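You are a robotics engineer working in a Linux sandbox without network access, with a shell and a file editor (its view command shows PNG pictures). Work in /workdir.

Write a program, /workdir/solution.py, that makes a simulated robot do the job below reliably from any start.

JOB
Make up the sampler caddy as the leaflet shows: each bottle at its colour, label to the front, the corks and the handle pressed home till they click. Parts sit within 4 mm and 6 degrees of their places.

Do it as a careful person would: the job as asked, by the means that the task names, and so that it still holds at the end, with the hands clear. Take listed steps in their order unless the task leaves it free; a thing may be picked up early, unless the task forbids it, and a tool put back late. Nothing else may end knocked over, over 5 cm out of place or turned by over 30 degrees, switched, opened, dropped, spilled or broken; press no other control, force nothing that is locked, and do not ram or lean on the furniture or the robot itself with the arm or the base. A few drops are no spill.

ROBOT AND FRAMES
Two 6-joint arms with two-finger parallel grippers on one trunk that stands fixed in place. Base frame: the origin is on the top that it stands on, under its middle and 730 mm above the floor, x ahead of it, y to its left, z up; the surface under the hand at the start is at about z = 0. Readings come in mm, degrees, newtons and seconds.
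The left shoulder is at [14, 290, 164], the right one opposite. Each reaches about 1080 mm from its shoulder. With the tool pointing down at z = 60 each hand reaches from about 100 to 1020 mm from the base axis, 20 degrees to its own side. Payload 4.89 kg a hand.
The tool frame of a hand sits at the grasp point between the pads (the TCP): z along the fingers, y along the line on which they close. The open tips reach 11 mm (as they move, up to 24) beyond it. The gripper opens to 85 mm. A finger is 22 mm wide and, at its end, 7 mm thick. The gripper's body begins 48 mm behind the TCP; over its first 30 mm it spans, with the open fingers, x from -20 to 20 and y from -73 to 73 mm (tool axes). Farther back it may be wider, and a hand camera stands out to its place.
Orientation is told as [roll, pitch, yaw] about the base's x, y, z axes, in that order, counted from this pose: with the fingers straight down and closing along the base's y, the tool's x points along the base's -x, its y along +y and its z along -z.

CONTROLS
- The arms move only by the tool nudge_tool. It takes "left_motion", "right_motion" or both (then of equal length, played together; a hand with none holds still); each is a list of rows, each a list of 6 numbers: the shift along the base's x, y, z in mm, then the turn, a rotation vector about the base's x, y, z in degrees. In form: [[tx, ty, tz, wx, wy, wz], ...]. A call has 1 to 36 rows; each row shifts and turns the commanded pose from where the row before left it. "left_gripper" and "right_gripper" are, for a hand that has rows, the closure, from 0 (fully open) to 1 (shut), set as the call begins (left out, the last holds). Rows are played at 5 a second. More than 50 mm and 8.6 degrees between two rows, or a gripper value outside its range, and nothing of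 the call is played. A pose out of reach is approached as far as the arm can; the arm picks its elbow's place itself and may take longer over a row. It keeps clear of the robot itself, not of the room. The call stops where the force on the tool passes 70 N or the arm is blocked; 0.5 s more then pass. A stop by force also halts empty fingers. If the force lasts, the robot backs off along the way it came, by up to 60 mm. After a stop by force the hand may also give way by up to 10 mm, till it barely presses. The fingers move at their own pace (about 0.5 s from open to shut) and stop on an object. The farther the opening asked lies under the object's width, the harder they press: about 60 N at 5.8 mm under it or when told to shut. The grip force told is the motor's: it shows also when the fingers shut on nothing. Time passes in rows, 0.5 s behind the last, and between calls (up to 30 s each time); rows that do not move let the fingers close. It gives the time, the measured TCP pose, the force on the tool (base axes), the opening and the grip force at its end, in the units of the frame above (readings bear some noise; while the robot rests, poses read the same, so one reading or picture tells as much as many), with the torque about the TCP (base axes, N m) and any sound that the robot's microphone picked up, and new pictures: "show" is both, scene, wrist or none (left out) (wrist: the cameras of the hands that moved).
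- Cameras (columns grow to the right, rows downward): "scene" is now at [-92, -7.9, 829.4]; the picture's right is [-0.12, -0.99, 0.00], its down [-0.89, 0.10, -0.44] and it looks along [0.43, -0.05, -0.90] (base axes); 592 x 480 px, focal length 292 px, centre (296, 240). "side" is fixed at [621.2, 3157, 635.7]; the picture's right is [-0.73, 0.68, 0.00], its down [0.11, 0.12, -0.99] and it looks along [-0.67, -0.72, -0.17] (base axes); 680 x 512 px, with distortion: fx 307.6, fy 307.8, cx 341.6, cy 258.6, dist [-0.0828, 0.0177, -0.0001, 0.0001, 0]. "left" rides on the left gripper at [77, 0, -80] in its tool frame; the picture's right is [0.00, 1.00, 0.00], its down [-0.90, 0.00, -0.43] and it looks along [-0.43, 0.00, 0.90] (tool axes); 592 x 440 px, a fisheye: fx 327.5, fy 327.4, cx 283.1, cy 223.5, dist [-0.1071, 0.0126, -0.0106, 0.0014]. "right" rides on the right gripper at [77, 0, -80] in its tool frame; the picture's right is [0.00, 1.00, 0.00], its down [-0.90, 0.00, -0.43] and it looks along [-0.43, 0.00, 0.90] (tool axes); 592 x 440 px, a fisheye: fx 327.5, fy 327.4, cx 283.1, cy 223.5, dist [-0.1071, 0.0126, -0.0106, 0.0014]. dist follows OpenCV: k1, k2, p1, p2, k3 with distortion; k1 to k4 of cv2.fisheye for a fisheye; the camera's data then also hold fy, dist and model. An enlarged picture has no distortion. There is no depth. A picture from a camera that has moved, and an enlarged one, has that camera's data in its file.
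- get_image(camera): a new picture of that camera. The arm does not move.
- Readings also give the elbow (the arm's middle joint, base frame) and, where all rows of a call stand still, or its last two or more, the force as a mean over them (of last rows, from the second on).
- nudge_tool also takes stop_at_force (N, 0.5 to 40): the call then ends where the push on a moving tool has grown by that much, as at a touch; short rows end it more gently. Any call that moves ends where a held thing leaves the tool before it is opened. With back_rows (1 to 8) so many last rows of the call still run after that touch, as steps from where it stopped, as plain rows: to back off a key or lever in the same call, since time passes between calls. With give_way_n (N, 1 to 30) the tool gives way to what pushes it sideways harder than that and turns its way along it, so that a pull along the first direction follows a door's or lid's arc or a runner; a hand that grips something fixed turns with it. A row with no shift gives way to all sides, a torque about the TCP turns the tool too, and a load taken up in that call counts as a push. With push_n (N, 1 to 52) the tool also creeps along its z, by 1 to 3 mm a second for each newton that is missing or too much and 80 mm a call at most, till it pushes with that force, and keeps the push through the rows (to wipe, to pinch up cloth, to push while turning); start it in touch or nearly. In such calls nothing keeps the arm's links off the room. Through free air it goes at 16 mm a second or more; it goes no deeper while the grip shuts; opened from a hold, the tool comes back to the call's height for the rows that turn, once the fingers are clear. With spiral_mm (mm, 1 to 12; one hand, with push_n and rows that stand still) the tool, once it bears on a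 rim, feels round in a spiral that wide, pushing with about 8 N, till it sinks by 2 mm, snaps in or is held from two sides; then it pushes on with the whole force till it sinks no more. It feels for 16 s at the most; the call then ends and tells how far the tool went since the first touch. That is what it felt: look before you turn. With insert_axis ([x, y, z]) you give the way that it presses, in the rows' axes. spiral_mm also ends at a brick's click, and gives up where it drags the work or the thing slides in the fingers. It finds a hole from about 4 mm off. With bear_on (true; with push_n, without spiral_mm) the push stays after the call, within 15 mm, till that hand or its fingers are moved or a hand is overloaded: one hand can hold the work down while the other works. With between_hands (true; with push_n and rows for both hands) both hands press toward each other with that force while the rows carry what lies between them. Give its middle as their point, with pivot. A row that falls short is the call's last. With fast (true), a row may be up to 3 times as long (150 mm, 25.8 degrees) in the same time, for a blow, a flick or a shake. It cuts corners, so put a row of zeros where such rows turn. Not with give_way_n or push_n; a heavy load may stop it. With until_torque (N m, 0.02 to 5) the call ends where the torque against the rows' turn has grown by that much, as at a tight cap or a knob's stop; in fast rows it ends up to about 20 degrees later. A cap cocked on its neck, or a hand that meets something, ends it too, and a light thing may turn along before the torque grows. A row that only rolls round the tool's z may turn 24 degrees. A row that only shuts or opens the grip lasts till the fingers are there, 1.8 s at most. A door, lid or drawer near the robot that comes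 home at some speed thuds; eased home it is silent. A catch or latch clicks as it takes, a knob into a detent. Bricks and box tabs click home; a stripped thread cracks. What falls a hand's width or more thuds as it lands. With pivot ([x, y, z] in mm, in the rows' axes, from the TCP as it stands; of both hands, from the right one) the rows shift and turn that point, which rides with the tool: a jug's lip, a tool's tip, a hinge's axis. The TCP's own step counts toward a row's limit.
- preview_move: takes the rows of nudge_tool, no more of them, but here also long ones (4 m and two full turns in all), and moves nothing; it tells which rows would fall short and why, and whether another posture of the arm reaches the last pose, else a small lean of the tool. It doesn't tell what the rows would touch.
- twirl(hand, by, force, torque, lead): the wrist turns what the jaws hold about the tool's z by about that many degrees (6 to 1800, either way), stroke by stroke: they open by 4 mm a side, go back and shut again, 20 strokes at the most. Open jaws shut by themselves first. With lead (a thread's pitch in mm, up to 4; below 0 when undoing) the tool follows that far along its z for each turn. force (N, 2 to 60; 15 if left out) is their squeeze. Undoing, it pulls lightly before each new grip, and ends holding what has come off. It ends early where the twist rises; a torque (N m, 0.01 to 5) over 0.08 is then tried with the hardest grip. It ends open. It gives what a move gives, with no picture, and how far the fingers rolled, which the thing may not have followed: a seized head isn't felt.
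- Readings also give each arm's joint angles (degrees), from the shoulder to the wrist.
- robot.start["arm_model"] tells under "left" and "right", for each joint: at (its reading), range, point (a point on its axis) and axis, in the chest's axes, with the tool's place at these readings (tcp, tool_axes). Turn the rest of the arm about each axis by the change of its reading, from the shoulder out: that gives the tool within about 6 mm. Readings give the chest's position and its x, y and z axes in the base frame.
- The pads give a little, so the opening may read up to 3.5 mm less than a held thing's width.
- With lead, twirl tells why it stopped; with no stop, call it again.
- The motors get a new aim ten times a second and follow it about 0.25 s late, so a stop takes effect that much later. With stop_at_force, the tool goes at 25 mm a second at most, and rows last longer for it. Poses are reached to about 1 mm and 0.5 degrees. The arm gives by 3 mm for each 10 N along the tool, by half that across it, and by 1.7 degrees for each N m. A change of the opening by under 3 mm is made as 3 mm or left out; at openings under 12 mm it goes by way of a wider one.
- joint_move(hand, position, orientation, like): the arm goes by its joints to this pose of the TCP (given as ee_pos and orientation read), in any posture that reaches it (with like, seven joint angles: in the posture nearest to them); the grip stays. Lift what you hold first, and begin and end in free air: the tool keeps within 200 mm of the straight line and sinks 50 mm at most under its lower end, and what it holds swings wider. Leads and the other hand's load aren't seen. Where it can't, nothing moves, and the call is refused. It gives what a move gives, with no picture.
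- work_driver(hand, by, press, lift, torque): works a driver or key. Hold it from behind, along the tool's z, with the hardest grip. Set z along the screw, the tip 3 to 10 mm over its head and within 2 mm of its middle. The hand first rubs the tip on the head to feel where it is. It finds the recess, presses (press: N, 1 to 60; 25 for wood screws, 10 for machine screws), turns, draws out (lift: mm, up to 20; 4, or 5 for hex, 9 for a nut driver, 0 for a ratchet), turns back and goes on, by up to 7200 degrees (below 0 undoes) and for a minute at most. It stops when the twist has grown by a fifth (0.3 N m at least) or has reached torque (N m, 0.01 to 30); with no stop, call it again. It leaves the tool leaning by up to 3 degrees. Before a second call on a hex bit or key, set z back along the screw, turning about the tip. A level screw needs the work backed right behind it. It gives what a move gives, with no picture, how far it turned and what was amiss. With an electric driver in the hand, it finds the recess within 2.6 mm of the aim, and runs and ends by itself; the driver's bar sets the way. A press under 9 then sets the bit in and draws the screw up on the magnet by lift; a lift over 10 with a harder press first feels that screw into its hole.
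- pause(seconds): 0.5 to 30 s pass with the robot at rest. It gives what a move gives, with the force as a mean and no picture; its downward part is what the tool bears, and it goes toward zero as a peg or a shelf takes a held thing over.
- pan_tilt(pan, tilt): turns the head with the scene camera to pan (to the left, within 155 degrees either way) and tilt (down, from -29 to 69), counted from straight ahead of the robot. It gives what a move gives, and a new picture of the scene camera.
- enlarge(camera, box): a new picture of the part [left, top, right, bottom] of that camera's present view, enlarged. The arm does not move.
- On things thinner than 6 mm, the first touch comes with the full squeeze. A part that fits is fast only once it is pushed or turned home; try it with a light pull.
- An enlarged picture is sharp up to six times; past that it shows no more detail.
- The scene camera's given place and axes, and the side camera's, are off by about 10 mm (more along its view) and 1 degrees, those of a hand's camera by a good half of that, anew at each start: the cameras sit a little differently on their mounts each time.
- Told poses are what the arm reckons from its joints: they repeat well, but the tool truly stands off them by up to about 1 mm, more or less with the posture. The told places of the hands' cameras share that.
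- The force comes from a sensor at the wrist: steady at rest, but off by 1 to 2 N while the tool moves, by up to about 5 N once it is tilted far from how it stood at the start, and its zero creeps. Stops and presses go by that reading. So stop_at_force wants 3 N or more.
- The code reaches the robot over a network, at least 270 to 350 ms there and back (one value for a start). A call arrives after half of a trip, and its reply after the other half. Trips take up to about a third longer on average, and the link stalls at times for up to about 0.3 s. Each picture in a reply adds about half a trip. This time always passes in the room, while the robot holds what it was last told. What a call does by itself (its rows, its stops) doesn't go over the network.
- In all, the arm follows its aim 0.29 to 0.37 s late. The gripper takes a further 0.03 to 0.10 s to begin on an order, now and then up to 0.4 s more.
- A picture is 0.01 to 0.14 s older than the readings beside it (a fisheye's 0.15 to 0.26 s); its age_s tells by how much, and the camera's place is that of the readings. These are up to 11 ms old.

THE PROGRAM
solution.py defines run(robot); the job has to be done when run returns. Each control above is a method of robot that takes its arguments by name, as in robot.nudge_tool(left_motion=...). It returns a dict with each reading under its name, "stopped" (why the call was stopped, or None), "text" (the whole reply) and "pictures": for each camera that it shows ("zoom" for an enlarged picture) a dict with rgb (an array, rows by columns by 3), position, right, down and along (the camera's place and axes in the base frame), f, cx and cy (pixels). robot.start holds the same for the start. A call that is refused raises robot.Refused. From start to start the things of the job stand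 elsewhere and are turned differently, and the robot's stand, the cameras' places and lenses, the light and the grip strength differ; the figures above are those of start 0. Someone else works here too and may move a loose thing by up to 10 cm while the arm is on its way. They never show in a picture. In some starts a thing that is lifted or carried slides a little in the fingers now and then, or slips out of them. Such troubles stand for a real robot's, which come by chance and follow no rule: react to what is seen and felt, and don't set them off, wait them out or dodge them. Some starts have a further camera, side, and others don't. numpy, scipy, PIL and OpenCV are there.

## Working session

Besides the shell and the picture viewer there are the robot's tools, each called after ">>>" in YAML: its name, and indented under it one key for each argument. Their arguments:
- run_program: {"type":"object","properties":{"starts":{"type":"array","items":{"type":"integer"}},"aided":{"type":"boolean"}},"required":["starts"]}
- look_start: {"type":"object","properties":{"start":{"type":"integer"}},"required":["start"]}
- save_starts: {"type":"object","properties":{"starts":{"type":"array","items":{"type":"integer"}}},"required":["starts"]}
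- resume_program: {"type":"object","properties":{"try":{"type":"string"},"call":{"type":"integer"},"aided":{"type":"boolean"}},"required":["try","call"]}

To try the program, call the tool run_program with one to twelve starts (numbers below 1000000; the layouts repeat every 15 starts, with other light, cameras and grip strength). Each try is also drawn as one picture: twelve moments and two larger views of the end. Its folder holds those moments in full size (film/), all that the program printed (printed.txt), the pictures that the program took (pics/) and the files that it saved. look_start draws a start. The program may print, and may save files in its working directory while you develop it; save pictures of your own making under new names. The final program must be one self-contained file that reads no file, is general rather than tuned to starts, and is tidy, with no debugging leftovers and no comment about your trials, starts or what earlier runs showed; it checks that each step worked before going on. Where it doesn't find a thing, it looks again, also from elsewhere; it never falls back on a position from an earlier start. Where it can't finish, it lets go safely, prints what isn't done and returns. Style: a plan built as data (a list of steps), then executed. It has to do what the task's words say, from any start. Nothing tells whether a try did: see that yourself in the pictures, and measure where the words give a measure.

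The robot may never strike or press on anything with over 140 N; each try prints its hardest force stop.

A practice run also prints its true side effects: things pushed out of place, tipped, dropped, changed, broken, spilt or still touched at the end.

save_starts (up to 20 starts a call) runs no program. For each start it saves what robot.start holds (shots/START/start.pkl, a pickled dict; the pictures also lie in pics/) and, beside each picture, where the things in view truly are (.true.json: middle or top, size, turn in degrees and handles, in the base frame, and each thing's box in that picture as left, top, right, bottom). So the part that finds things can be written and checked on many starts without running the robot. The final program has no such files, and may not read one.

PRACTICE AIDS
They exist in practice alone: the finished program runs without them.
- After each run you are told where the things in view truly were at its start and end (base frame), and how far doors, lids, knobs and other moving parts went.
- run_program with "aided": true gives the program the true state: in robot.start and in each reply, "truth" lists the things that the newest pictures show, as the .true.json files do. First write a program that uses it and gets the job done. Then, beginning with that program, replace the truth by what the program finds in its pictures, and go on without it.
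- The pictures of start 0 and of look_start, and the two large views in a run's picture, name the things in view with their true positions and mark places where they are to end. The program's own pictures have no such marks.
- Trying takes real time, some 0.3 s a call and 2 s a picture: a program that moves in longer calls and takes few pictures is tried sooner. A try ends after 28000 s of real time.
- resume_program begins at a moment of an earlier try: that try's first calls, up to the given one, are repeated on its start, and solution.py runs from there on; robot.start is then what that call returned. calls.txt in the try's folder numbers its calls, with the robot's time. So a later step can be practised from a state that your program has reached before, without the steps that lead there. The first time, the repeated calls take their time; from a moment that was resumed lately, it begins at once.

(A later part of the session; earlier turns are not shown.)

>>> run_program:
  starts: [177,178,179,180,181,182,183,184,185,186]

```text
start 177: the program ran to its end; ended at 827 s after 357 calls; force stops 0; side effects: none; picture: runs/032_start177/film.png
truly, at the start (base frame, mm): sampler caddy middle [345.0, -12.0, 56.0], turned -6.0 degrees; caddy divider middle [292.0, -206.0, 37.0], turned -77.0 degrees; caddy divider middle [305.0, -265.0, 37.0], turned -77.0 degrees; caddy divider middle [318.0, -323.0, 37.0], turned -77.0 degrees; lemon sampler bottle middle [303.0, 291.0, 76.0], turned -82.0 degrees; melon sampler bottle middle [288.0, 433.0, 76.0], turned -90.0 degrees; pistachio sampler bottle middle [310.0, 220.0, 76.0], turned -78.0 degrees; aniseed sampler bottle middle [295.0, 362.0, 76.0], turned -86.0 degrees; neck yoke middle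 [386.0, -247.0, 19.0], turned -77.0 degrees; wood topped cork middle [198.0, 282.0, 23.0], turned -84.0 degrees; wood topped cork middle [184.0, 417.0, 23.0], turned -84.0 degrees; wood topped cork middle [205.0, 215.0, 23.0], turned -84.0 degrees; wood topped cork middle [191.0, 350.0, 23.0], turned -84.0 degrees; caddy handle middle [466.0, -229.0, 61.0], turned -77.0 degrees; folded blue t-shirt middle [162.0, 826.0, 52.0], turned -80.0 degrees; folded blue t-shirt middle [164.0, 821.0, 31.0], turned -78.0 degrees
truly, at the end (base frame, mm): sampler caddy middle [346.0, -12.0, 56.0], turned -6.0 degrees; neck yoke middle [346.0, -13.0, 115.0], turned -6.0 degrees; wood topped cork middle [322.0, -11.0, 143.0], turned -48.0 degrees; wood topped cork middle [415.0, -20.0, 143.0], turned -77.0 degrees; wood topped cork middle [276.0, -6.0, 143.0], turned -57.0 degrees; wood topped cork middle [369.0, -15.0, 143.0], turned -42.0 degrees; caddy handle middle [346.0, -12.0, 151.0], turned -6.0 degrees
fit the bottle at -24 mm: the melon bottle shows no print
The caddy is made up.

start 178: the program ran to its end; ended at 833 s after 357 calls; force stops 0; side effects: none; picture: runs/032_start178/film.png
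truly, at the start (base frame, mm): sampler caddy middle [341.0, -61.0, 56.0], turned -163.0 degrees; caddy divider middle [302.0, -207.0, 37.0], turned -83.0 degrees; caddy divider middle [310.0, -266.0, 37.0], turned -83.0 degrees; caddy divider middle [317.0, -326.0, 37.0], turned -83.0 degrees; lemon sampler bottle middle [318.0, 294.0, 76.0], turned -80.0 degrees; melon sampler bottle middle [298.0, 435.0, 76.0], turned -88.0 degrees; pistachio sampler bottle middle [328.0, 223.0, 76.0], turned -76.0 degrees; aniseed sampler bottle middle [308.0, 365.0, 76.0], turned -84.0 degrees; neck yoke middle [392.0, -256.0, 19.0], turned -83.0 degrees; wood topped cork middle [214.0, 281.0, 23.0], turned -82.0 degrees; wood topped cork middle [194.0, 415.0, 23.0], turned -82.0 degrees; wood topped cork middle [223.0, 213.0, 23.0], turned -82.0 degrees; wood topped cork middle [204.0, 348.0, 23.0], turned -82.0 degrees; caddy handle middle [473.0, -246.0, 61.0], turned -83.0 degrees; lemon print tea towel middle [519.0, 449.0, 18.0], its own corners [[607.0, 480.0, 1.0], [467.0, 555.0, 1.0], [478.0, 303.0, 1.0], [658.0, 455.0, 1.0]], 31% lying open; sampler leaflet middle [602.0, 28.0, 133.0], turned -83.0 degrees
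truly, at the end (base frame, mm): sampler caddy middle [343.0, -61.0, 56.0], turned -163.0 degrees; lemon sampler bottle middle [411.0, -40.0, 76.0], turned -164.0 degrees; melon sampler bottle middle [366.0, -55.0, 76.0], turned -163.0 degrees; pistachio sampler bottle middle [321.0, -67.0, 76.0], turned -163.0 degrees; aniseed sampler bottle middle [275.0, -80.0, 76.0], turned -163.0 degrees; neck yoke middle [344.0, -61.0, 115.0], turned -163.0 degrees; wood topped cork middle [411.0, -40.0, 143.0], turned 167.0 degrees; wood topped cork middle [366.0, -55.0, 143.0], turned 148.0 degrees; wood topped cork middle [321.0, -67.0, 143.0], turned -140.0 degrees; wood topped cork middle [275.0, -80.0, 143.0], turned 151.0 degrees; caddy handle middle [343.0, -61.0, 151.0], turned -163.0 degrees
fit the bottle at -24 mm: the melon bottle shows no print
The caddy is made up.

start 179: the program ran to its end; ended at 688 s after 310 calls; force stops 0; side effects: none; picture: runs/032_start179/film.png
truly, at the start (base frame, mm): sampler caddy middle [334.0, -88.0, 56.0], turned -165.0 degrees; caddy divider middle [233.0, -281.0, 37.0], turned -92.0 degrees; caddy divider middle [231.0, -341.0, 37.0], turned -92.0 degrees; caddy divider middle [229.0, -401.0, 37.0], turned -92.0 degrees; lemon sampler bottle middle [337.0, 198.0, 76.0], turned -93.0 degrees; melon sampler bottle middle [350.0, 340.0, 76.0], turned -101.0 degrees; pistachio sampler bottle middle [330.0, 108.0, 76.0], turned -117.0 degrees; aniseed sampler bottle middle [343.0, 269.0, 76.0], turned -97.0 degrees; neck yoke middle [314.0, -344.0, 19.0], turned -92.0 degrees; wood topped cork middle [232.0, 209.0, 23.0], turned -95.0 degrees; wood topped cork middle [245.0, 345.0, 23.0],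 turned -95.0 degrees; wood topped cork middle [226.0, 142.0, 23.0], turned -95.0 degrees; wood topped cork middle [239.0, 277.0, 23.0], turned -95.0 degrees; caddy handle middle [396.0, -347.0, 61.0], turned -92.0 degrees; sampler leaflet middle [579.0, -63.0, 133.0], turned -94.0 degrees; lemon print tea towel middle [543.0, 328.0, 18.0], its own corners [[635.0, 346.0, 1.0], [507.0, 440.0, 1.0], [482.0, 189.0, 1.0], [682.0, 313.0, 1.0]], 31% lying open
truly, at the end (base frame, mm): sampler caddy middle [334.0, -89.0, 56.0], turned -165.0 degrees; lemon sampler bottle middle [402.0, -70.0, 76.0], turned -164.0 degrees; melon sampler bottle middle [357.0, -83.0, 76.0], turned -165.0 degrees; pistachio sampler bottle middle [311.0, -96.0, 76.0], turned -165.0 degrees; aniseed sampler bottle middle [267.0, -108.0, 76.0], turned -164.0 degrees; neck yoke middle [334.0, -88.0, 115.0], turned -164.0 degrees; wood topped cork middle [402.0, -70.0, 143.0], turned -124.0 degrees; wood topped cork middle [357.0, -83.0, 143.0], turned 141.0 degrees; wood topped cork middle [267.0, -108.0, 143.0], turned -99.0 degrees; wood topped cork middle [311.0, -96.0, 143.0], turned 172.0 degrees; caddy handle middle [334.0, -89.0, 151.0], turned -164.0 degrees
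The caddy is made up.

start 180: the program ran to its end; ended at 703 s after 313 calls; force stops 0; side effects: none; picture: runs/032_start180/film.png
truly, at the start (base frame, mm): sampler caddy middle [359.0, -109.0, 56.0], turned -66.0 degrees; caddy divider middle [246.0, -324.0, 37.0], turned -93.0 degrees; caddy divider middle [243.0, -384.0, 37.0], turned -93.0 degrees; caddy divider middle [240.0, -444.0, 37.0], turned -93.0 degrees; lemon sampler bottle middle [350.0, 147.0, 76.0], turned -91.0 degrees; melon sampler bottle middle [357.0, 289.0, 76.0], turned -99.0 degrees; pistachio sampler bottle middle [346.0, 75.0, 76.0], turned -87.0 degrees; aniseed sampler bottle middle [353.0, 218.0, 76.0], turned -95.0 degrees; neck yoke middle [326.0, -388.0, 19.0], turned -93.0 degrees; wood topped cork middle [245.0, 154.0, 23.0], turned -93.0 degrees; wood topped cork middle [252.0, 289.0, 23.0], turned -93.0 degrees; wood topped cork middle [241.0, 86.0, 23.0], turned -93.0 degrees; wood topped cork middle [248.0, 222.0, 23.0], turned -93.0 degrees; caddy handle middle [408.0, -392.0, 61.0], turned -93.0 degrees; lemon print tea towel middle [573.0, 284.0, 18.0], its own corners [[666.0, 299.0, 1.0], [541.0, 397.0, 1.0], [508.0, 147.0, 1.0], [712.0, 265.0, 1.0]], 31% lying open; sampler leaflet middle [581.0, -79.0, 133.0], turned -92.0 degrees
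truly, at the end (base frame, mm): sampler caddy middle [360.0, -110.0, 56.0], turned -66.0 degrees; lemon sampler bottle middle [332.0, -46.0, 76.0], turned -66.0 degrees; melon sampler bottle middle [351.0, -88.0, 76.0], turned -66.0 degrees; pistachio sampler bottle middle [370.0, -132.0, 76.0], turned -66.0 degrees; aniseed sampler bottle middle [389.0, -175.0, 76.0], turned -67.0 degrees; neck yoke middle [361.0, -110.0, 115.0], turned -66.0 degrees; wood topped cork middle [370.0, -132.0, 143.0], turned -107.0 degrees; wood topped cork middle [332.0, -46.0, 143.0], turned -142.0 degrees; wood topped cork middle [389.0, -175.0, 143.0], turned -107.0 degrees; wood topped cork middle [351.0, -88.0, 143.0], turned -123.0 degrees; caddy handle middle [360.0, -110.0, 151.0], turned -66.0 degrees
The caddy is made up.

start 181: the program ran to its end; ended at 687 s after 310 calls; force stops 0; side effects: none; picture: runs/032_start181/film.png
truly, at the start (base frame, mm): sampler caddy middle [375.0, -27.0, 56.0], turned -50.0 degrees; caddy divider middle [290.0, -236.0, 37.0], turned -87.0 degrees; caddy divider middle [293.0, -296.0, 37.0], turned -87.0 degrees; caddy divider middle [296.0, -356.0, 37.0], turned -87.0 degrees; lemon sampler bottle middle [344.0, 241.0, 76.0], turned -92.0 degrees; melon sampler bottle middle [366.0, 391.0, 76.0], turned -15.0 degrees; pistachio sampler bottle middle [339.0, 170.0, 76.0], turned -88.0 degrees; aniseed sampler bottle middle [349.0, 312.0, 76.0], turned -96.0 degrees; neck yoke middle [375.0, -292.0, 19.0], turned -87.0 degrees; wood topped cork middle [248.0, 385.0, 23.0], turned -94.0 degrees; caddy handle middle [457.0, -288.0, 61.0], turned -87.0 degrees; lemon print tea towel middle [554.0, 402.0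, 18.0], its own corners [[645.0, 426.0, 1.0], [511.0, 511.0, 1.0], [503.0, 259.0, 1.0], [694.0, 397.0, 1.0]], 31% lying open; sampler leaflet middle [616.0, -32.0, 133.0], turned -88.0 degrees; yoke board middle [367.0, -292.0, 14.0], turned -87.0 degrees
truly, at the end (base frame, mm): sampler caddy middle [375.0, -27.0, 56.0], turned -50.0 degrees; lemon sampler bottle middle [331.0, 27.0, 76.0], turned -51.0 degrees; melon sampler bottle middle [361.0, -9.0, 76.0], turned -50.0 degrees; pistachio sampler bottle middle [391.0, -44.0, 76.0], turned -50.0 degrees; aniseed sampler bottle middle [420.0, -81.0, 76.0], turned -50.0 degrees; neck yoke middle [375.0, -27.0, 115.0], turned -50.0 degrees; wood topped cork middle [331.0, 27.0, 143.0], turned -120.0 degrees; wood topped cork middle [361.0, -9.0, 143.0], turned -154.0 degrees; wood topped cork middle [391.0, -44.0, 143.0], turned -106.0 degrees; wood topped cork middle [420.0, -81.0, 143.0], turned -112.0 degrees; caddy handle middle [375.0, -27.0, 151.0], turned -50.0 degrees
The caddy is made up.

start 182: the program ran to its end; ended at 807 s after 331 calls; force stops 0; side effects: none; picture: runs/032_start182/film.png
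truly, at the start (base frame, mm): sampler caddy middle [320.0, -89.0, 56.0], turned 58.0 degrees; caddy divider middle [236.0, -319.0, 37.0], turned -96.0 degrees; caddy divider middle [230.0, -379.0, 37.0], turned -96.0 degrees; caddy divider middle [224.0, -439.0, 37.0], turned -96.0 degrees; lemon sampler bottle middle [380.0, 190.0, 76.0], turned -83.0 degrees; melon sampler bottle middle [369.0, 332.0, 76.0], turned -91.0 degrees; pistachio sampler bottle middle [401.0, 102.0, 76.0], turned 38.0 degrees; aniseed sampler bottle middle [386.0, 251.0, 76.0], turned 92.0 degrees; neck yoke middle [313.0, -388.0, 19.0], turned -96.0 degrees; wood topped cork middle [275.0, 183.0, 23.0], turned -85.0 degrees; wood topped cork middle [264.0, 319.0, 23.0], turned -85.0 degrees; wood topped cork middle [281.0, 115.0, 23.0], turned -85.0 degrees; wood topped cork middle [270.0, 251.0, 23.0], turned -85.0 degrees; caddy handle middle [394.0, -396.0, 61.0], turned -96.0 degrees; sampler leaflet middle [582.0, -133.0, 133.0], turned -95.0 degrees; lemon print tea towel middle [581.0, 290.0, 18.0], its own corners [[674.0, 301.0, 1.0], [552.0, 404.0, 1.0], [511.0, 154.0, 1.0], [718.0, 266.0, 1.0]], 31% lying open
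truly, at the end (base frame, mm): sampler caddy middle [322.0, -92.0, 56.0], turned 55.0 degrees; lemon sampler bottle middle [281.0, -150.0, 76.0], turned 55.0 degrees; melon sampler bottle middle [309.0, -112.0, 76.0], turned 55.0 degrees; pistachio sampler bottle middle [335.0, -73.0, 76.0], turned 55.0 degrees; aniseed sampler bottle middle [363.0, -36.0, 76.0], turned 55.0 degrees; neck yoke middle [321.0, -94.0, 115.0], turned -125.0 degrees; wood topped cork middle [363.0, -36.0, 143.0], turned -94.0 degrees; wood topped cork middle [309.0, -112.0, 143.0], turned -146.0 degrees; wood topped cork middle [335.0, -73.0, 143.0], turned -95.0 degrees; wood topped cork middle [281.0, -150.0, 143.0], turned -124.0 degrees; caddy handle middle [322.0, -92.0, 151.0], turned -125.0 degrees
The caddy is made up.

start 183: the program ran to its end; ended at 809 s after 349 calls; force stops 0; side effects: none; picture: runs/032_start183/film.png
truly, at the start (base frame, mm): sampler caddy middle [360.0, -32.0, 56.0], turned -95.0 degrees; caddy divider middle [311.0, -291.0, 37.0], turned -76.0 degrees; caddy divider middle [326.0, -349.0, 37.0], turned -76.0 degrees; caddy divider middle [341.0, -407.0, 37.0], turned -76.0 degrees; lemon sampler bottle middle [276.0, 207.0, 76.0], turned -80.0 degrees; melon sampler bottle middle [257.0, 349.0, 76.0], turned -88.0 degrees; pistachio sampler bottle middle [285.0, 136.0, 76.0], turned -76.0 degrees; aniseed sampler bottle middle [266.0, 278.0, 76.0], turned -84.0 degrees; neck yoke middle [406.0, -328.0, 19.0], turned -76.0 degrees; wood topped cork middle [172.0, 195.0, 23.0], turned -82.0 degrees; wood topped cork middle [153.0, 330.0, 23.0], turned -82.0 degrees; wood topped cork middle [181.0, 128.0, 23.0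], turned -82.0 degrees; wood topped cork middle [162.0, 262.0, 23.0], turned -82.0 degrees; caddy handle middle [486.0, -308.0, 61.0], turned -76.0 degrees; sampler leaflet middle [594.0, -43.0, 133.0], turned -74.0 degrees; lemon print tea towel middle [445.0, 387.0, 18.0], its own corners [[529.0, 428.0, 1.0], [381.0, 486.0, 1.0], [423.0, 237.0, 1.0], [583.0, 409.0, 1.0]], 31% lying open
truly, at the end (base frame, mm): sampler caddy middle [365.0, -33.0, 56.0], turned -92.0 degrees; caddy divider middle [366.0, 14.0, 37.0], turned -92.0 degrees; lemon sampler bottle middle [368.0, 38.0, 76.0], turned -91.0 degrees; melon sampler bottle middle [367.0, -10.0, 76.0], turned -92.0 degrees; pistachio sampler bottle middle [365.0, -58.0, 76.0], turned -92.0 degrees; aniseed sampler bottle middle [364.0, -105.0, 76.0], turned -92.0 degrees; neck yoke middle [365.0, -34.0, 115.0], turned -91.0 degrees; wood topped cork middle [368.0, 38.0, 143.0], turned -79.0 degrees; wood topped cork middle [364.0, -105.0, 143.0], turned -115.0 degrees; wood topped cork middle [365.0, -58.0, 143.0], turned -77.0 degrees; wood topped cork middle [367.0, -10.0, 143.0], turned -107.0 degrees; caddy handle middle [365.0, -33.0, 151.0], turned -92.0 degrees
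fit the yoke at 0 mm: the left hand did not get through: stopped in row 10 (left hand): the held thing left the tool; the commanded pose is now the measured one
The caddy is made up.

start 184: the program ran to its end; ended at 719 s after 318 calls; force stops 0; side effects: none; picture: runs/032_start184/film.png
truly, at the start (base frame, mm): sampler caddy middle [331.0, -24.0, 56.0], turned -136.0 degrees; caddy divider middle [252.0, -255.0, 37.0], turned -95.0 degrees; caddy divider middle [247.0, -314.0, 37.0], turned -95.0 degrees; caddy divider middle [241.0, -374.0, 37.0], turned -95.0 degrees; lemon sampler bottle middle [373.0, 233.0, 76.0], turned -95.0 degrees; melon sampler bottle middle [390.0, 375.0, 76.0], turned -103.0 degrees; pistachio sampler bottle middle [365.0, 162.0, 76.0], turned -91.0 degrees; aniseed sampler bottle middle [381.0, 304.0, 76.0], turned -99.0 degrees; neck yoke middle [329.0, -322.0, 19.0], turned -95.0 degrees; wood topped cork middle [269.0, 247.0, 23.0], turned -97.0 degrees; wood topped cork middle [285.0, 382.0, 23.0], turned -97.0 degrees; wood topped cork middle [261.0, 179.0, 23.0], turned -97.0 degrees; wood topped cork middle [277.0, 314.0, 23.0], turned -97.0 degrees; caddy handle middle [411.0, -329.0, 61.0], turned -95.0 degrees; sampler leaflet middle [604.0, -60.0, 133.0], turned -96.0 degrees; lemon print tea towel middle [604.0, 340.0, 18.0], its own corners [[697.0, 351.0, 1.0], [576.0, 454.0, 1.0], [533.0, 205.0, 1.0], [741.0, 315.0, 1.0]], 31% lying open
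truly, at the end (base frame, mm): sampler caddy middle [331.0, -25.0, 56.0], turned -136.0 degrees; lemon sampler bottle middle [382.0, 23.0, 76.0], turned -136.0 degrees; melon sampler bottle middle [349.0, -9.0, 76.0], turned -136.0 degrees; pistachio sampler bottle middle [314.0, -41.0, 76.0], turned -136.0 degrees; aniseed sampler bottle middle [280.0, -75.0, 76.0], turned -136.0 degrees; neck yoke middle [331.0, -26.0, 115.0], turned -136.0 degrees; wood topped cork middle [280.0, -75.0, 143.0], turned -152.0 degrees; wood topped cork middle [382.0, 23.0, 143.0], turned 153.0 degrees; wood topped cork middle [349.0, -9.0, 143.0], turned -115.0 degrees; wood topped cork middle [314.0, -41.0, 143.0], turned -165.0 degrees; caddy handle middle [331.0, -25.0, 151.0], turned -136.0 degrees
The caddy is made up.

start 185: the program ran to its end; ended at 730 s after 318 calls; force stops 0; side effects: none; picture: runs/032_start185/film.png
truly, at the start (base frame, mm): sampler caddy middle [338.0, -62.0, 56.0], turned -22.0 degrees; caddy divider middle [213.0, -220.0, 37.0], turned -102.0 degrees; caddy divider middle [201.0, -279.0, 37.0], turned -102.0 degrees; caddy divider middle [189.0, -338.0, 37.0], turned -102.0 degrees; lemon sampler bottle middle [374.0, 243.0, 76.0], turned -32.0 degrees; melon sampler bottle middle [432.0, 375.0, 76.0], turned -115.0 degrees; pistachio sampler bottle middle [360.0, 173.0, 76.0], turned -103.0 degrees; aniseed sampler bottle middle [408.0, 308.0, 76.0], turned -111.0 degrees; neck yoke middle [282.0, -296.0, 19.0], turned -102.0 degrees; wood topped cork middle [285.0, 277.0, 23.0], turned -109.0 degrees; wood topped cork middle [331.0, 406.0, 23.0], turned -109.0 degrees; wood topped cork middle [263.0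, 213.0, 23.0], turned -109.0 degrees; wood topped cork middle [308.0, 341.0, 23.0], turned -109.0 degrees; caddy handle middle [363.0, -312.0, 61.0], turned -102.0 degrees; lemon print tea towel middle [630.0, 331.0, 18.0], its own corners [[724.0, 332.0, 1.0], [615.0, 448.0, 1.0], [544.0, 205.0, 1.0], [763.0, 291.0, 1.0]], 31% lying open; sampler leaflet middle [560.0, -165.0, 133.0], turned -103.0 degrees
truly, at the end (base frame, mm): sampler caddy middle [340.0, -62.0, 56.0], turned -24.0 degrees; lemon sampler bottle middle [275.0, -34.0, 76.0], turned -24.0 degrees; melon sampler bottle middle [320.0, -53.0, 76.0], turned -24.0 degrees; pistachio sampler bottle middle [362.0, -73.0, 76.0], turned -24.0 degrees; aniseed sampler bottle middle [405.0, -91.0, 76.0], turned -24.0 degrees; neck yoke middle [340.0, -63.0, 115.0], turned 156.0 degrees; wood topped cork middle [275.0, -34.0, 143.0], turned -130.0 degrees; wood topped cork middle [320.0, -53.0, 143.0], turned 174.0 degrees; wood topped cork middle [405.0, -91.0, 143.0], turned -121.0 degrees; wood topped cork middle [362.0, -73.0, 143.0], turned -144.0 degrees; caddy handle middle [340.0, -62.0, 151.0], turned -24.0 degrees
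The caddy is made up.

start 186: the program ran to its end; ended at 919 s after 408 calls; force stops 0; side effects: none; picture: runs/032_start186/film.png
truly, at the start (base frame, mm): sampler caddy middle [287.0, -57.0, 56.0], turned 135.0 degrees; caddy divider middle [237.0, -312.0, 37.0], turned -75.0 degrees; caddy divider middle [252.0, -370.0, 37.0], turned -75.0 degrees; caddy divider middle [267.0, -428.0, 37.0], turned -75.0 degrees; lemon sampler bottle middle [191.0, 169.0, 76.0], turned -73.0 degrees; melon sampler bottle middle [169.0, 322.0, 76.0], turned 106.0 degrees; pistachio sampler bottle middle [224.0, 110.0, 76.0], turned -73.0 degrees; aniseed sampler bottle middle [172.0, 238.0, 76.0], turned -77.0 degrees; neck yoke middle [332.0, -349.0, 19.0], turned -75.0 degrees; wood topped cork middle [89.0, 144.0, 23.0], turned -75.0 degrees; wood topped cork middle [106.0, 78.0, 23.0], turned -75.0 degrees; wood topped cork middle [71.0, 210.0, 23.0], turned -75.0 degrees; caddy handle middle [412.0, -329.0, 61.0], turned -75.0 degrees; sampler leaflet middle [513.0, -60.0, 133.0], turned -71.0 degrees; lemon print tea towel middle [364.0, 353.0, 18.0], its own corners [[448.0, 395.0, 1.0], [299.0, 451.0, 1.0], [344.0, 202.0, 1.0], [502.0, 377.0, 1.0]], 31% lying open; bottle board middle [138.0, 192.0, 12.0], turned -75.0 degrees
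truly, at the end (base frame, mm): sampler caddy middle [291.0, -58.0, 56.0], turned 134.0 degrees; caddy divider middle [291.0, -58.0, 37.0], turned -47.0 degrees; lemon sampler bottle middle [340.0, -111.0, 76.0], turned 134.0 degrees; melon sampler bottle middle [308.0, -75.0, 76.0], turned 134.0 degrees; pistachio sampler bottle middle [275.0, -42.0, 76.0], turned 134.0 degrees; aniseed sampler bottle middle [242.0, -9.0, 76.0], turned 133.0 degrees; neck yoke middle [291.0, -58.0, 115.0], turned -46.0 degrees; wood topped cork middle [308.0, -75.0, 143.0], turned -59.0 degrees; wood topped cork middle [242.0, -9.0, 143.0], turned -29.0 degrees; wood topped cork middle [275.0, -42.0, 143.0], turned -58.0 degrees; wood topped cork middle [340.0, -111.0, 143.0], turned -25.0 degrees; caddy handle middle [291.0, -58.0, 151.0], turned -47.0 degrees
fit the divider at 0 mm: the left hand did not get through: stopped in row 6 (left hand): the held thing left the tool; the commanded pose is now the measured one
fit the handle at 0 mm: the left hand did not get through: stopped in row 6 (left hand): the held thing left the tool; the commanded pose is now the measured one
The caddy is made up.
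```

```bash
cd /workdir && cmp solution.py old/final_v11.py && wc -l solution.py && ls runs | tail -15 && ls runs/032_start177 && cat mont.py
```

```text
1959 solution.py
030_start176
031_start165
031_start169
031_start171
031_start174
032_start177
032_start178
032_start179
032_start180
032_start181
032_start182
032_start183
032_start184
032_start185
032_start186
calls.txt
film
film.png
pics
printed.txt
solution.py
import sys, cv2, numpy as np
def mont(files, out, cols=2, scale=1.0):
    ims=[cv2.imread(f) if isinstance(f,str) else f for f in files]
    ims=[cv2.resize(i,None,fx=scale,fy=scale,interpolation=cv2.INTER_AREA if scale<1 else cv2.INTER_CUBIC) for i in ims]
    h=max(i.shape[0] for i in ims); w=max(i.shape[1] for i in ims)
    rows=(len(ims)+cols-1)//cols
    M=np.zeros((rows*h,cols*w,3),np.uint8)
    for k,i in enumerate(ims):
        r,c=divmod(k,cols); M[r*h:r*h+i.shape[0],c*w:c*w+i.shape[1]]=i
    cv2.imwrite(out,M)
if __name__=='__main__':
    mont(sys.argv[4:],sys.argv[1],int(sys.argv[2]),float(sys.argv[3]))
```

```bash
cd /workdir && for d in runs/032_start*; do echo "== $d"; cat $d/printed.txt | head -40; done
```

```text
== runs/032_start177
fit the bottle at -24 mm: the melon bottle shows no print
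The caddy is made up.
== runs/032_start178
fit the bottle at -24 mm: the melon bottle shows no print
The caddy is made up.
== runs/032_start179
The caddy is made up.
== runs/032_start180
The caddy is made up.
== runs/032_start181
The caddy is made up.
== runs/032_start182
The caddy is made up.
== runs/032_start183
fit the yoke at 0 mm: the left hand did not get through: stopped in row 10 (left hand): the held thing left the tool; the commanded pose is now the measured one
The caddy is made up.
== runs/032_start184
The caddy is made up.
== runs/032_start185
The caddy is made up.
== runs/032_start186
fit the divider at 0 mm: the left hand did not get through: stopped in row 6 (left hand): the held thing left the tool; the commanded pose is now the measured one
fit the handle at 0 mm: the left hand did not get through: stopped in row 6 (left hand): the held thing left the tool; the commanded pose is now the measured one
The caddy is made up.
```

View /workdir/runs/032_start177/film.png

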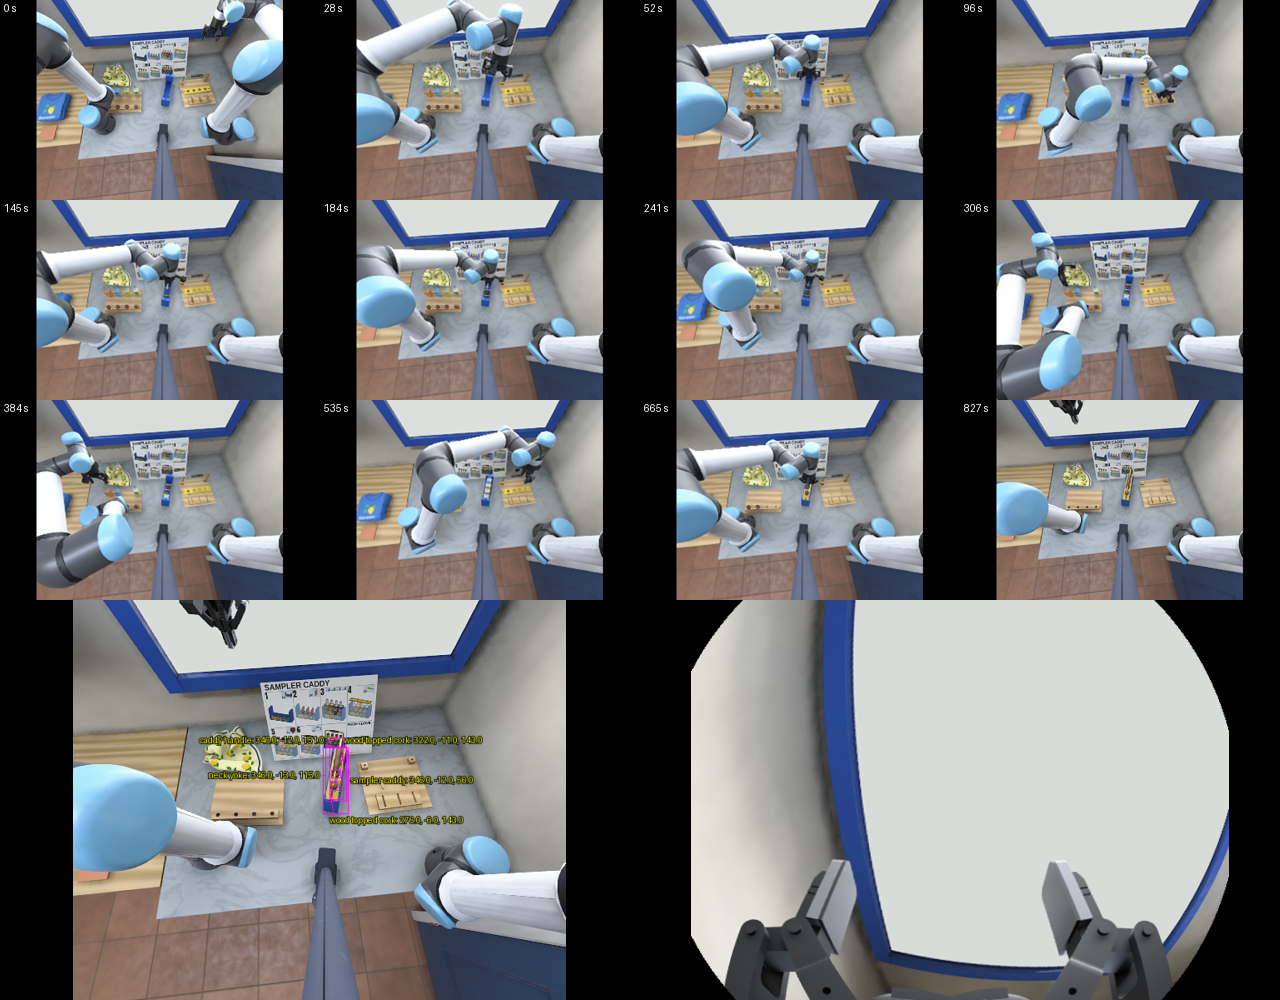

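```bash
cd /workdir && ls runs/032_start177/film runs/032_start177/pics | head -150; for d in runs/032_start*; do cmp $d/solution.py solution.py; done; tail -5 runs/032_start177/calls.txt | cut -c1-300
```

```text
runs/032_start177/film:
00_0s.png
01_28s.png
02_52s.png
03_96s.png
04_145s.png
05_184s.png
06_241s.png
07_306s.png
08_384s.png
09_535s.png
10_665s.png
11_827s.png

runs/032_start177/pics:
000_left.json
000_left.png
000_right.json
000_right.png
000_scene.json
000_scene.png
009_left.json
009_left.png
013_left.json
013_left.png
017_left.json
017_left.png
020_left.json
020_left.png
024_left.json
024_left.png
028_left.json
028_left.png
032_zoom.json
032_zoom.png
037_zoom.json
037_zoom.png
041_zoom.json
041_zoom.png
045_zoom.json
045_zoom.png
049_zoom.json
049_zoom.png
054_zoom.json
054_zoom.png
061_zoom.json
061_zoom.png
065_zoom.json
065_zoom.png
068_zoom.json
068_zoom.png
073_left.json
073_left.png
079_zoom.json
079_zoom.png
086_zoom.json
086_zoom.png
089_zoom.json
089_zoom.png
095_left.json
095_left.png
102_zoom.json
102_zoom.png
108_zoom.json
108_zoom.png
111_zoom.json
111_zoom.png
115_zoom.json
115_zoom.png
120_left.json
120_left.png
124_zoom.json
124_zoom.png
129_zoom.json
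129_zoom.png
135_zoom.json
135_zoom.png
138_zoom.json
138_zoom.png
144_zoom.json
144_zoom.png
151_zoom.json
151_zoom.png
155_zoom.json
155_zoom.png
158_zoom.json
158_zoom.png
163_zoom.json
163_zoom.png
166_left.json
166_left.png
169_left.json
169_left.png
173_left.json
173_left.png
176_left.json
176_left.png
180_left.json
180_left.png
183_zoom.json
183_zoom.png
186_zoom.json
186_zoom.png
190_zoom.json
190_zoom.png
197_zoom.json
197_zoom.png
201_zoom.json
201_zoom.png
207_zoom.json
207_zoom.png
210_zoom.json
210_zoom.png
216_left.json
216_left.png
220_zoom.json
220_zoom.png
224_zoom.json
224_zoom.png
230_zoom.json
230_zoom.png
233_zoom.json
233_zoom.png
240_left.json
240_left.png
243_zoom.json
243_zoom.png
247_zoom.json
247_zoom.png
253_zoom.json
253_zoom.png
256_zoom.json
256_zoom.png
261_zoom.json
261_zoom.png
267_left.json
267_left.png
272_left.json
272_left.png
275_left.json
275_left.png
281_left.json
281_left.png
285_zoom.json
285_zoom.png
290_zoom.json
290_zoom.png
294_zoom.json
294_zoom.png
299_zoom.json
353 816.5 s nudge_tool
354 818.3 s nudge_tool
355 820.1 s nudge_tool
356 822.8 s nudge_tool
357 826.9 s nudge_tool
```

```bash
cd /workdir && ls runs/032_start177/pics/*.png | tail -32 | xargs python3 mont.py /tmp/m177.png 6 0.42 && ls runs/032_start177/pics/*.png | tail -32 | xargs -n1 basename | tr '\n' ' '
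```

```text
240_left.png 243_zoom.png 247_zoom.png 253_zoom.png 256_zoom.png 261_zoom.png 267_left.png 272_left.png 275_left.png 281_left.png 285_zoom.png 290_zoom.png 294_zoom.png 299_zoom.png 310_zoom.png 315_zoom.png 318_zoom.png 323_zoom.png 333_zoom.png 338_zoom.png 341_zoom.png 347_zoom.png 357_zoom.png 363_zoom.png 366_zoom.png 371_zoom.png 381_zoom.png 387_left.png 388_zoom.png 391_left.png 392_zoom.png 397_zoom.png 
```

View /tmp/m177.png

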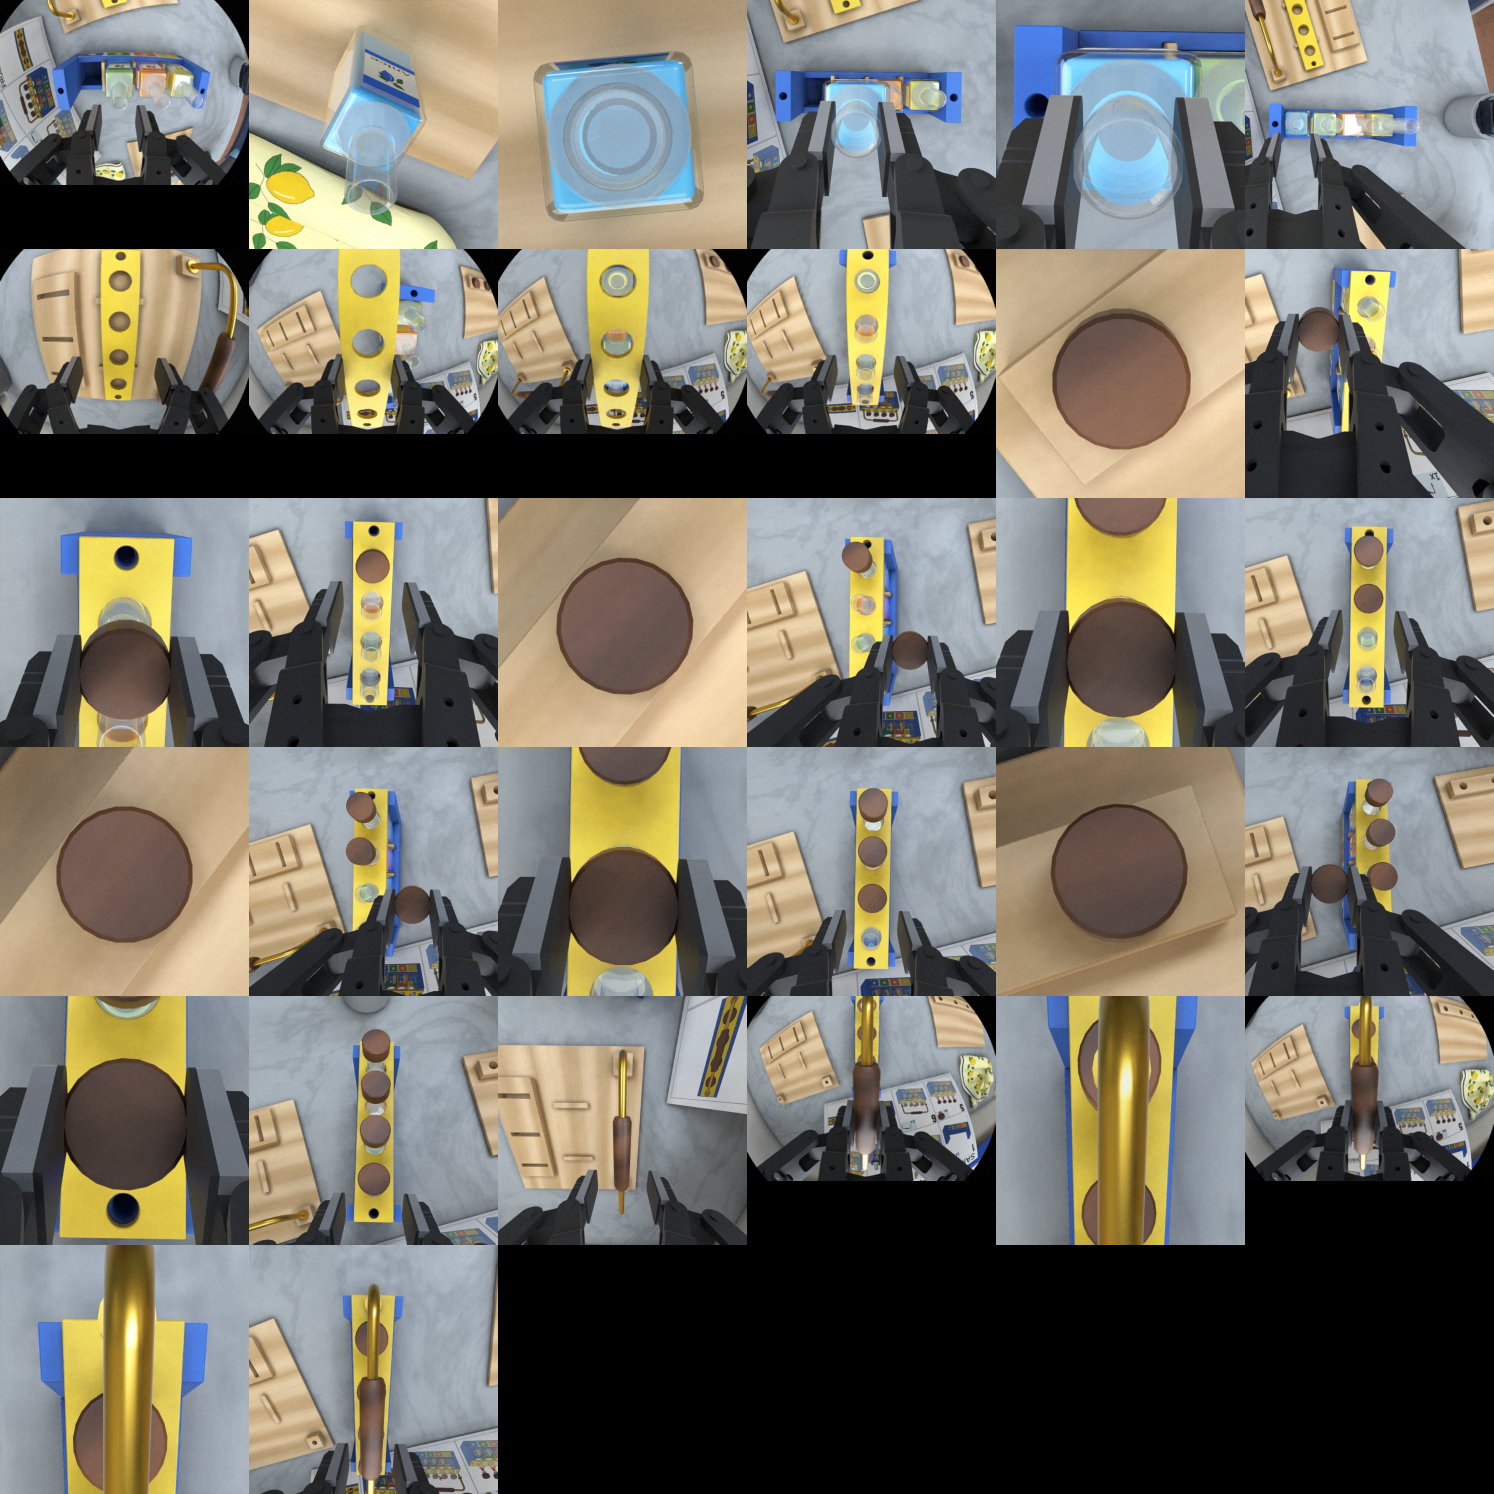

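```bash
cd /workdir && python3 - <<'E'
import cv2
a=cv2.imread('runs/032_start177/pics/240_left.png')[100:290,110:520]
a=cv2.resize(a,None,fx=3,fy=3,interpolation=cv2.INTER_CUBIC)
b=cv2.imread('runs/032_start177/pics/261_zoom.png')[220:380,40:450]
b=cv2.resize(b,None,fx=3,fy=3,interpolation=cv2.INTER_CUBIC)
import numpy as np
cv2.imwrite('/tmp/f177.png',np.vstack([a,b]))
E
cd runs/032_start177/pics && python3 /workdir/mont.py /tmp/m177b.png 5 0.5 120_left.png 124_zoom.png 129_zoom.png 135_zoom.png 138_zoom.png 144_zoom.png 151_zoom.png 155_zoom.png 158_zoom.png 163_zoom.png 166_left.png 183_zoom.png 186_zoom.png 190_zoom.png 197_zoom.png 201_zoom.png 207_zoom.png 210_zoom.png 216_left.png 220_zoom.png 224_zoom.png 230_zoom.png 233_zoom.png; grep -n "shows no print" /workdir/solution.py
```

```text
1393:        self.lose(part, "shows no print")
```

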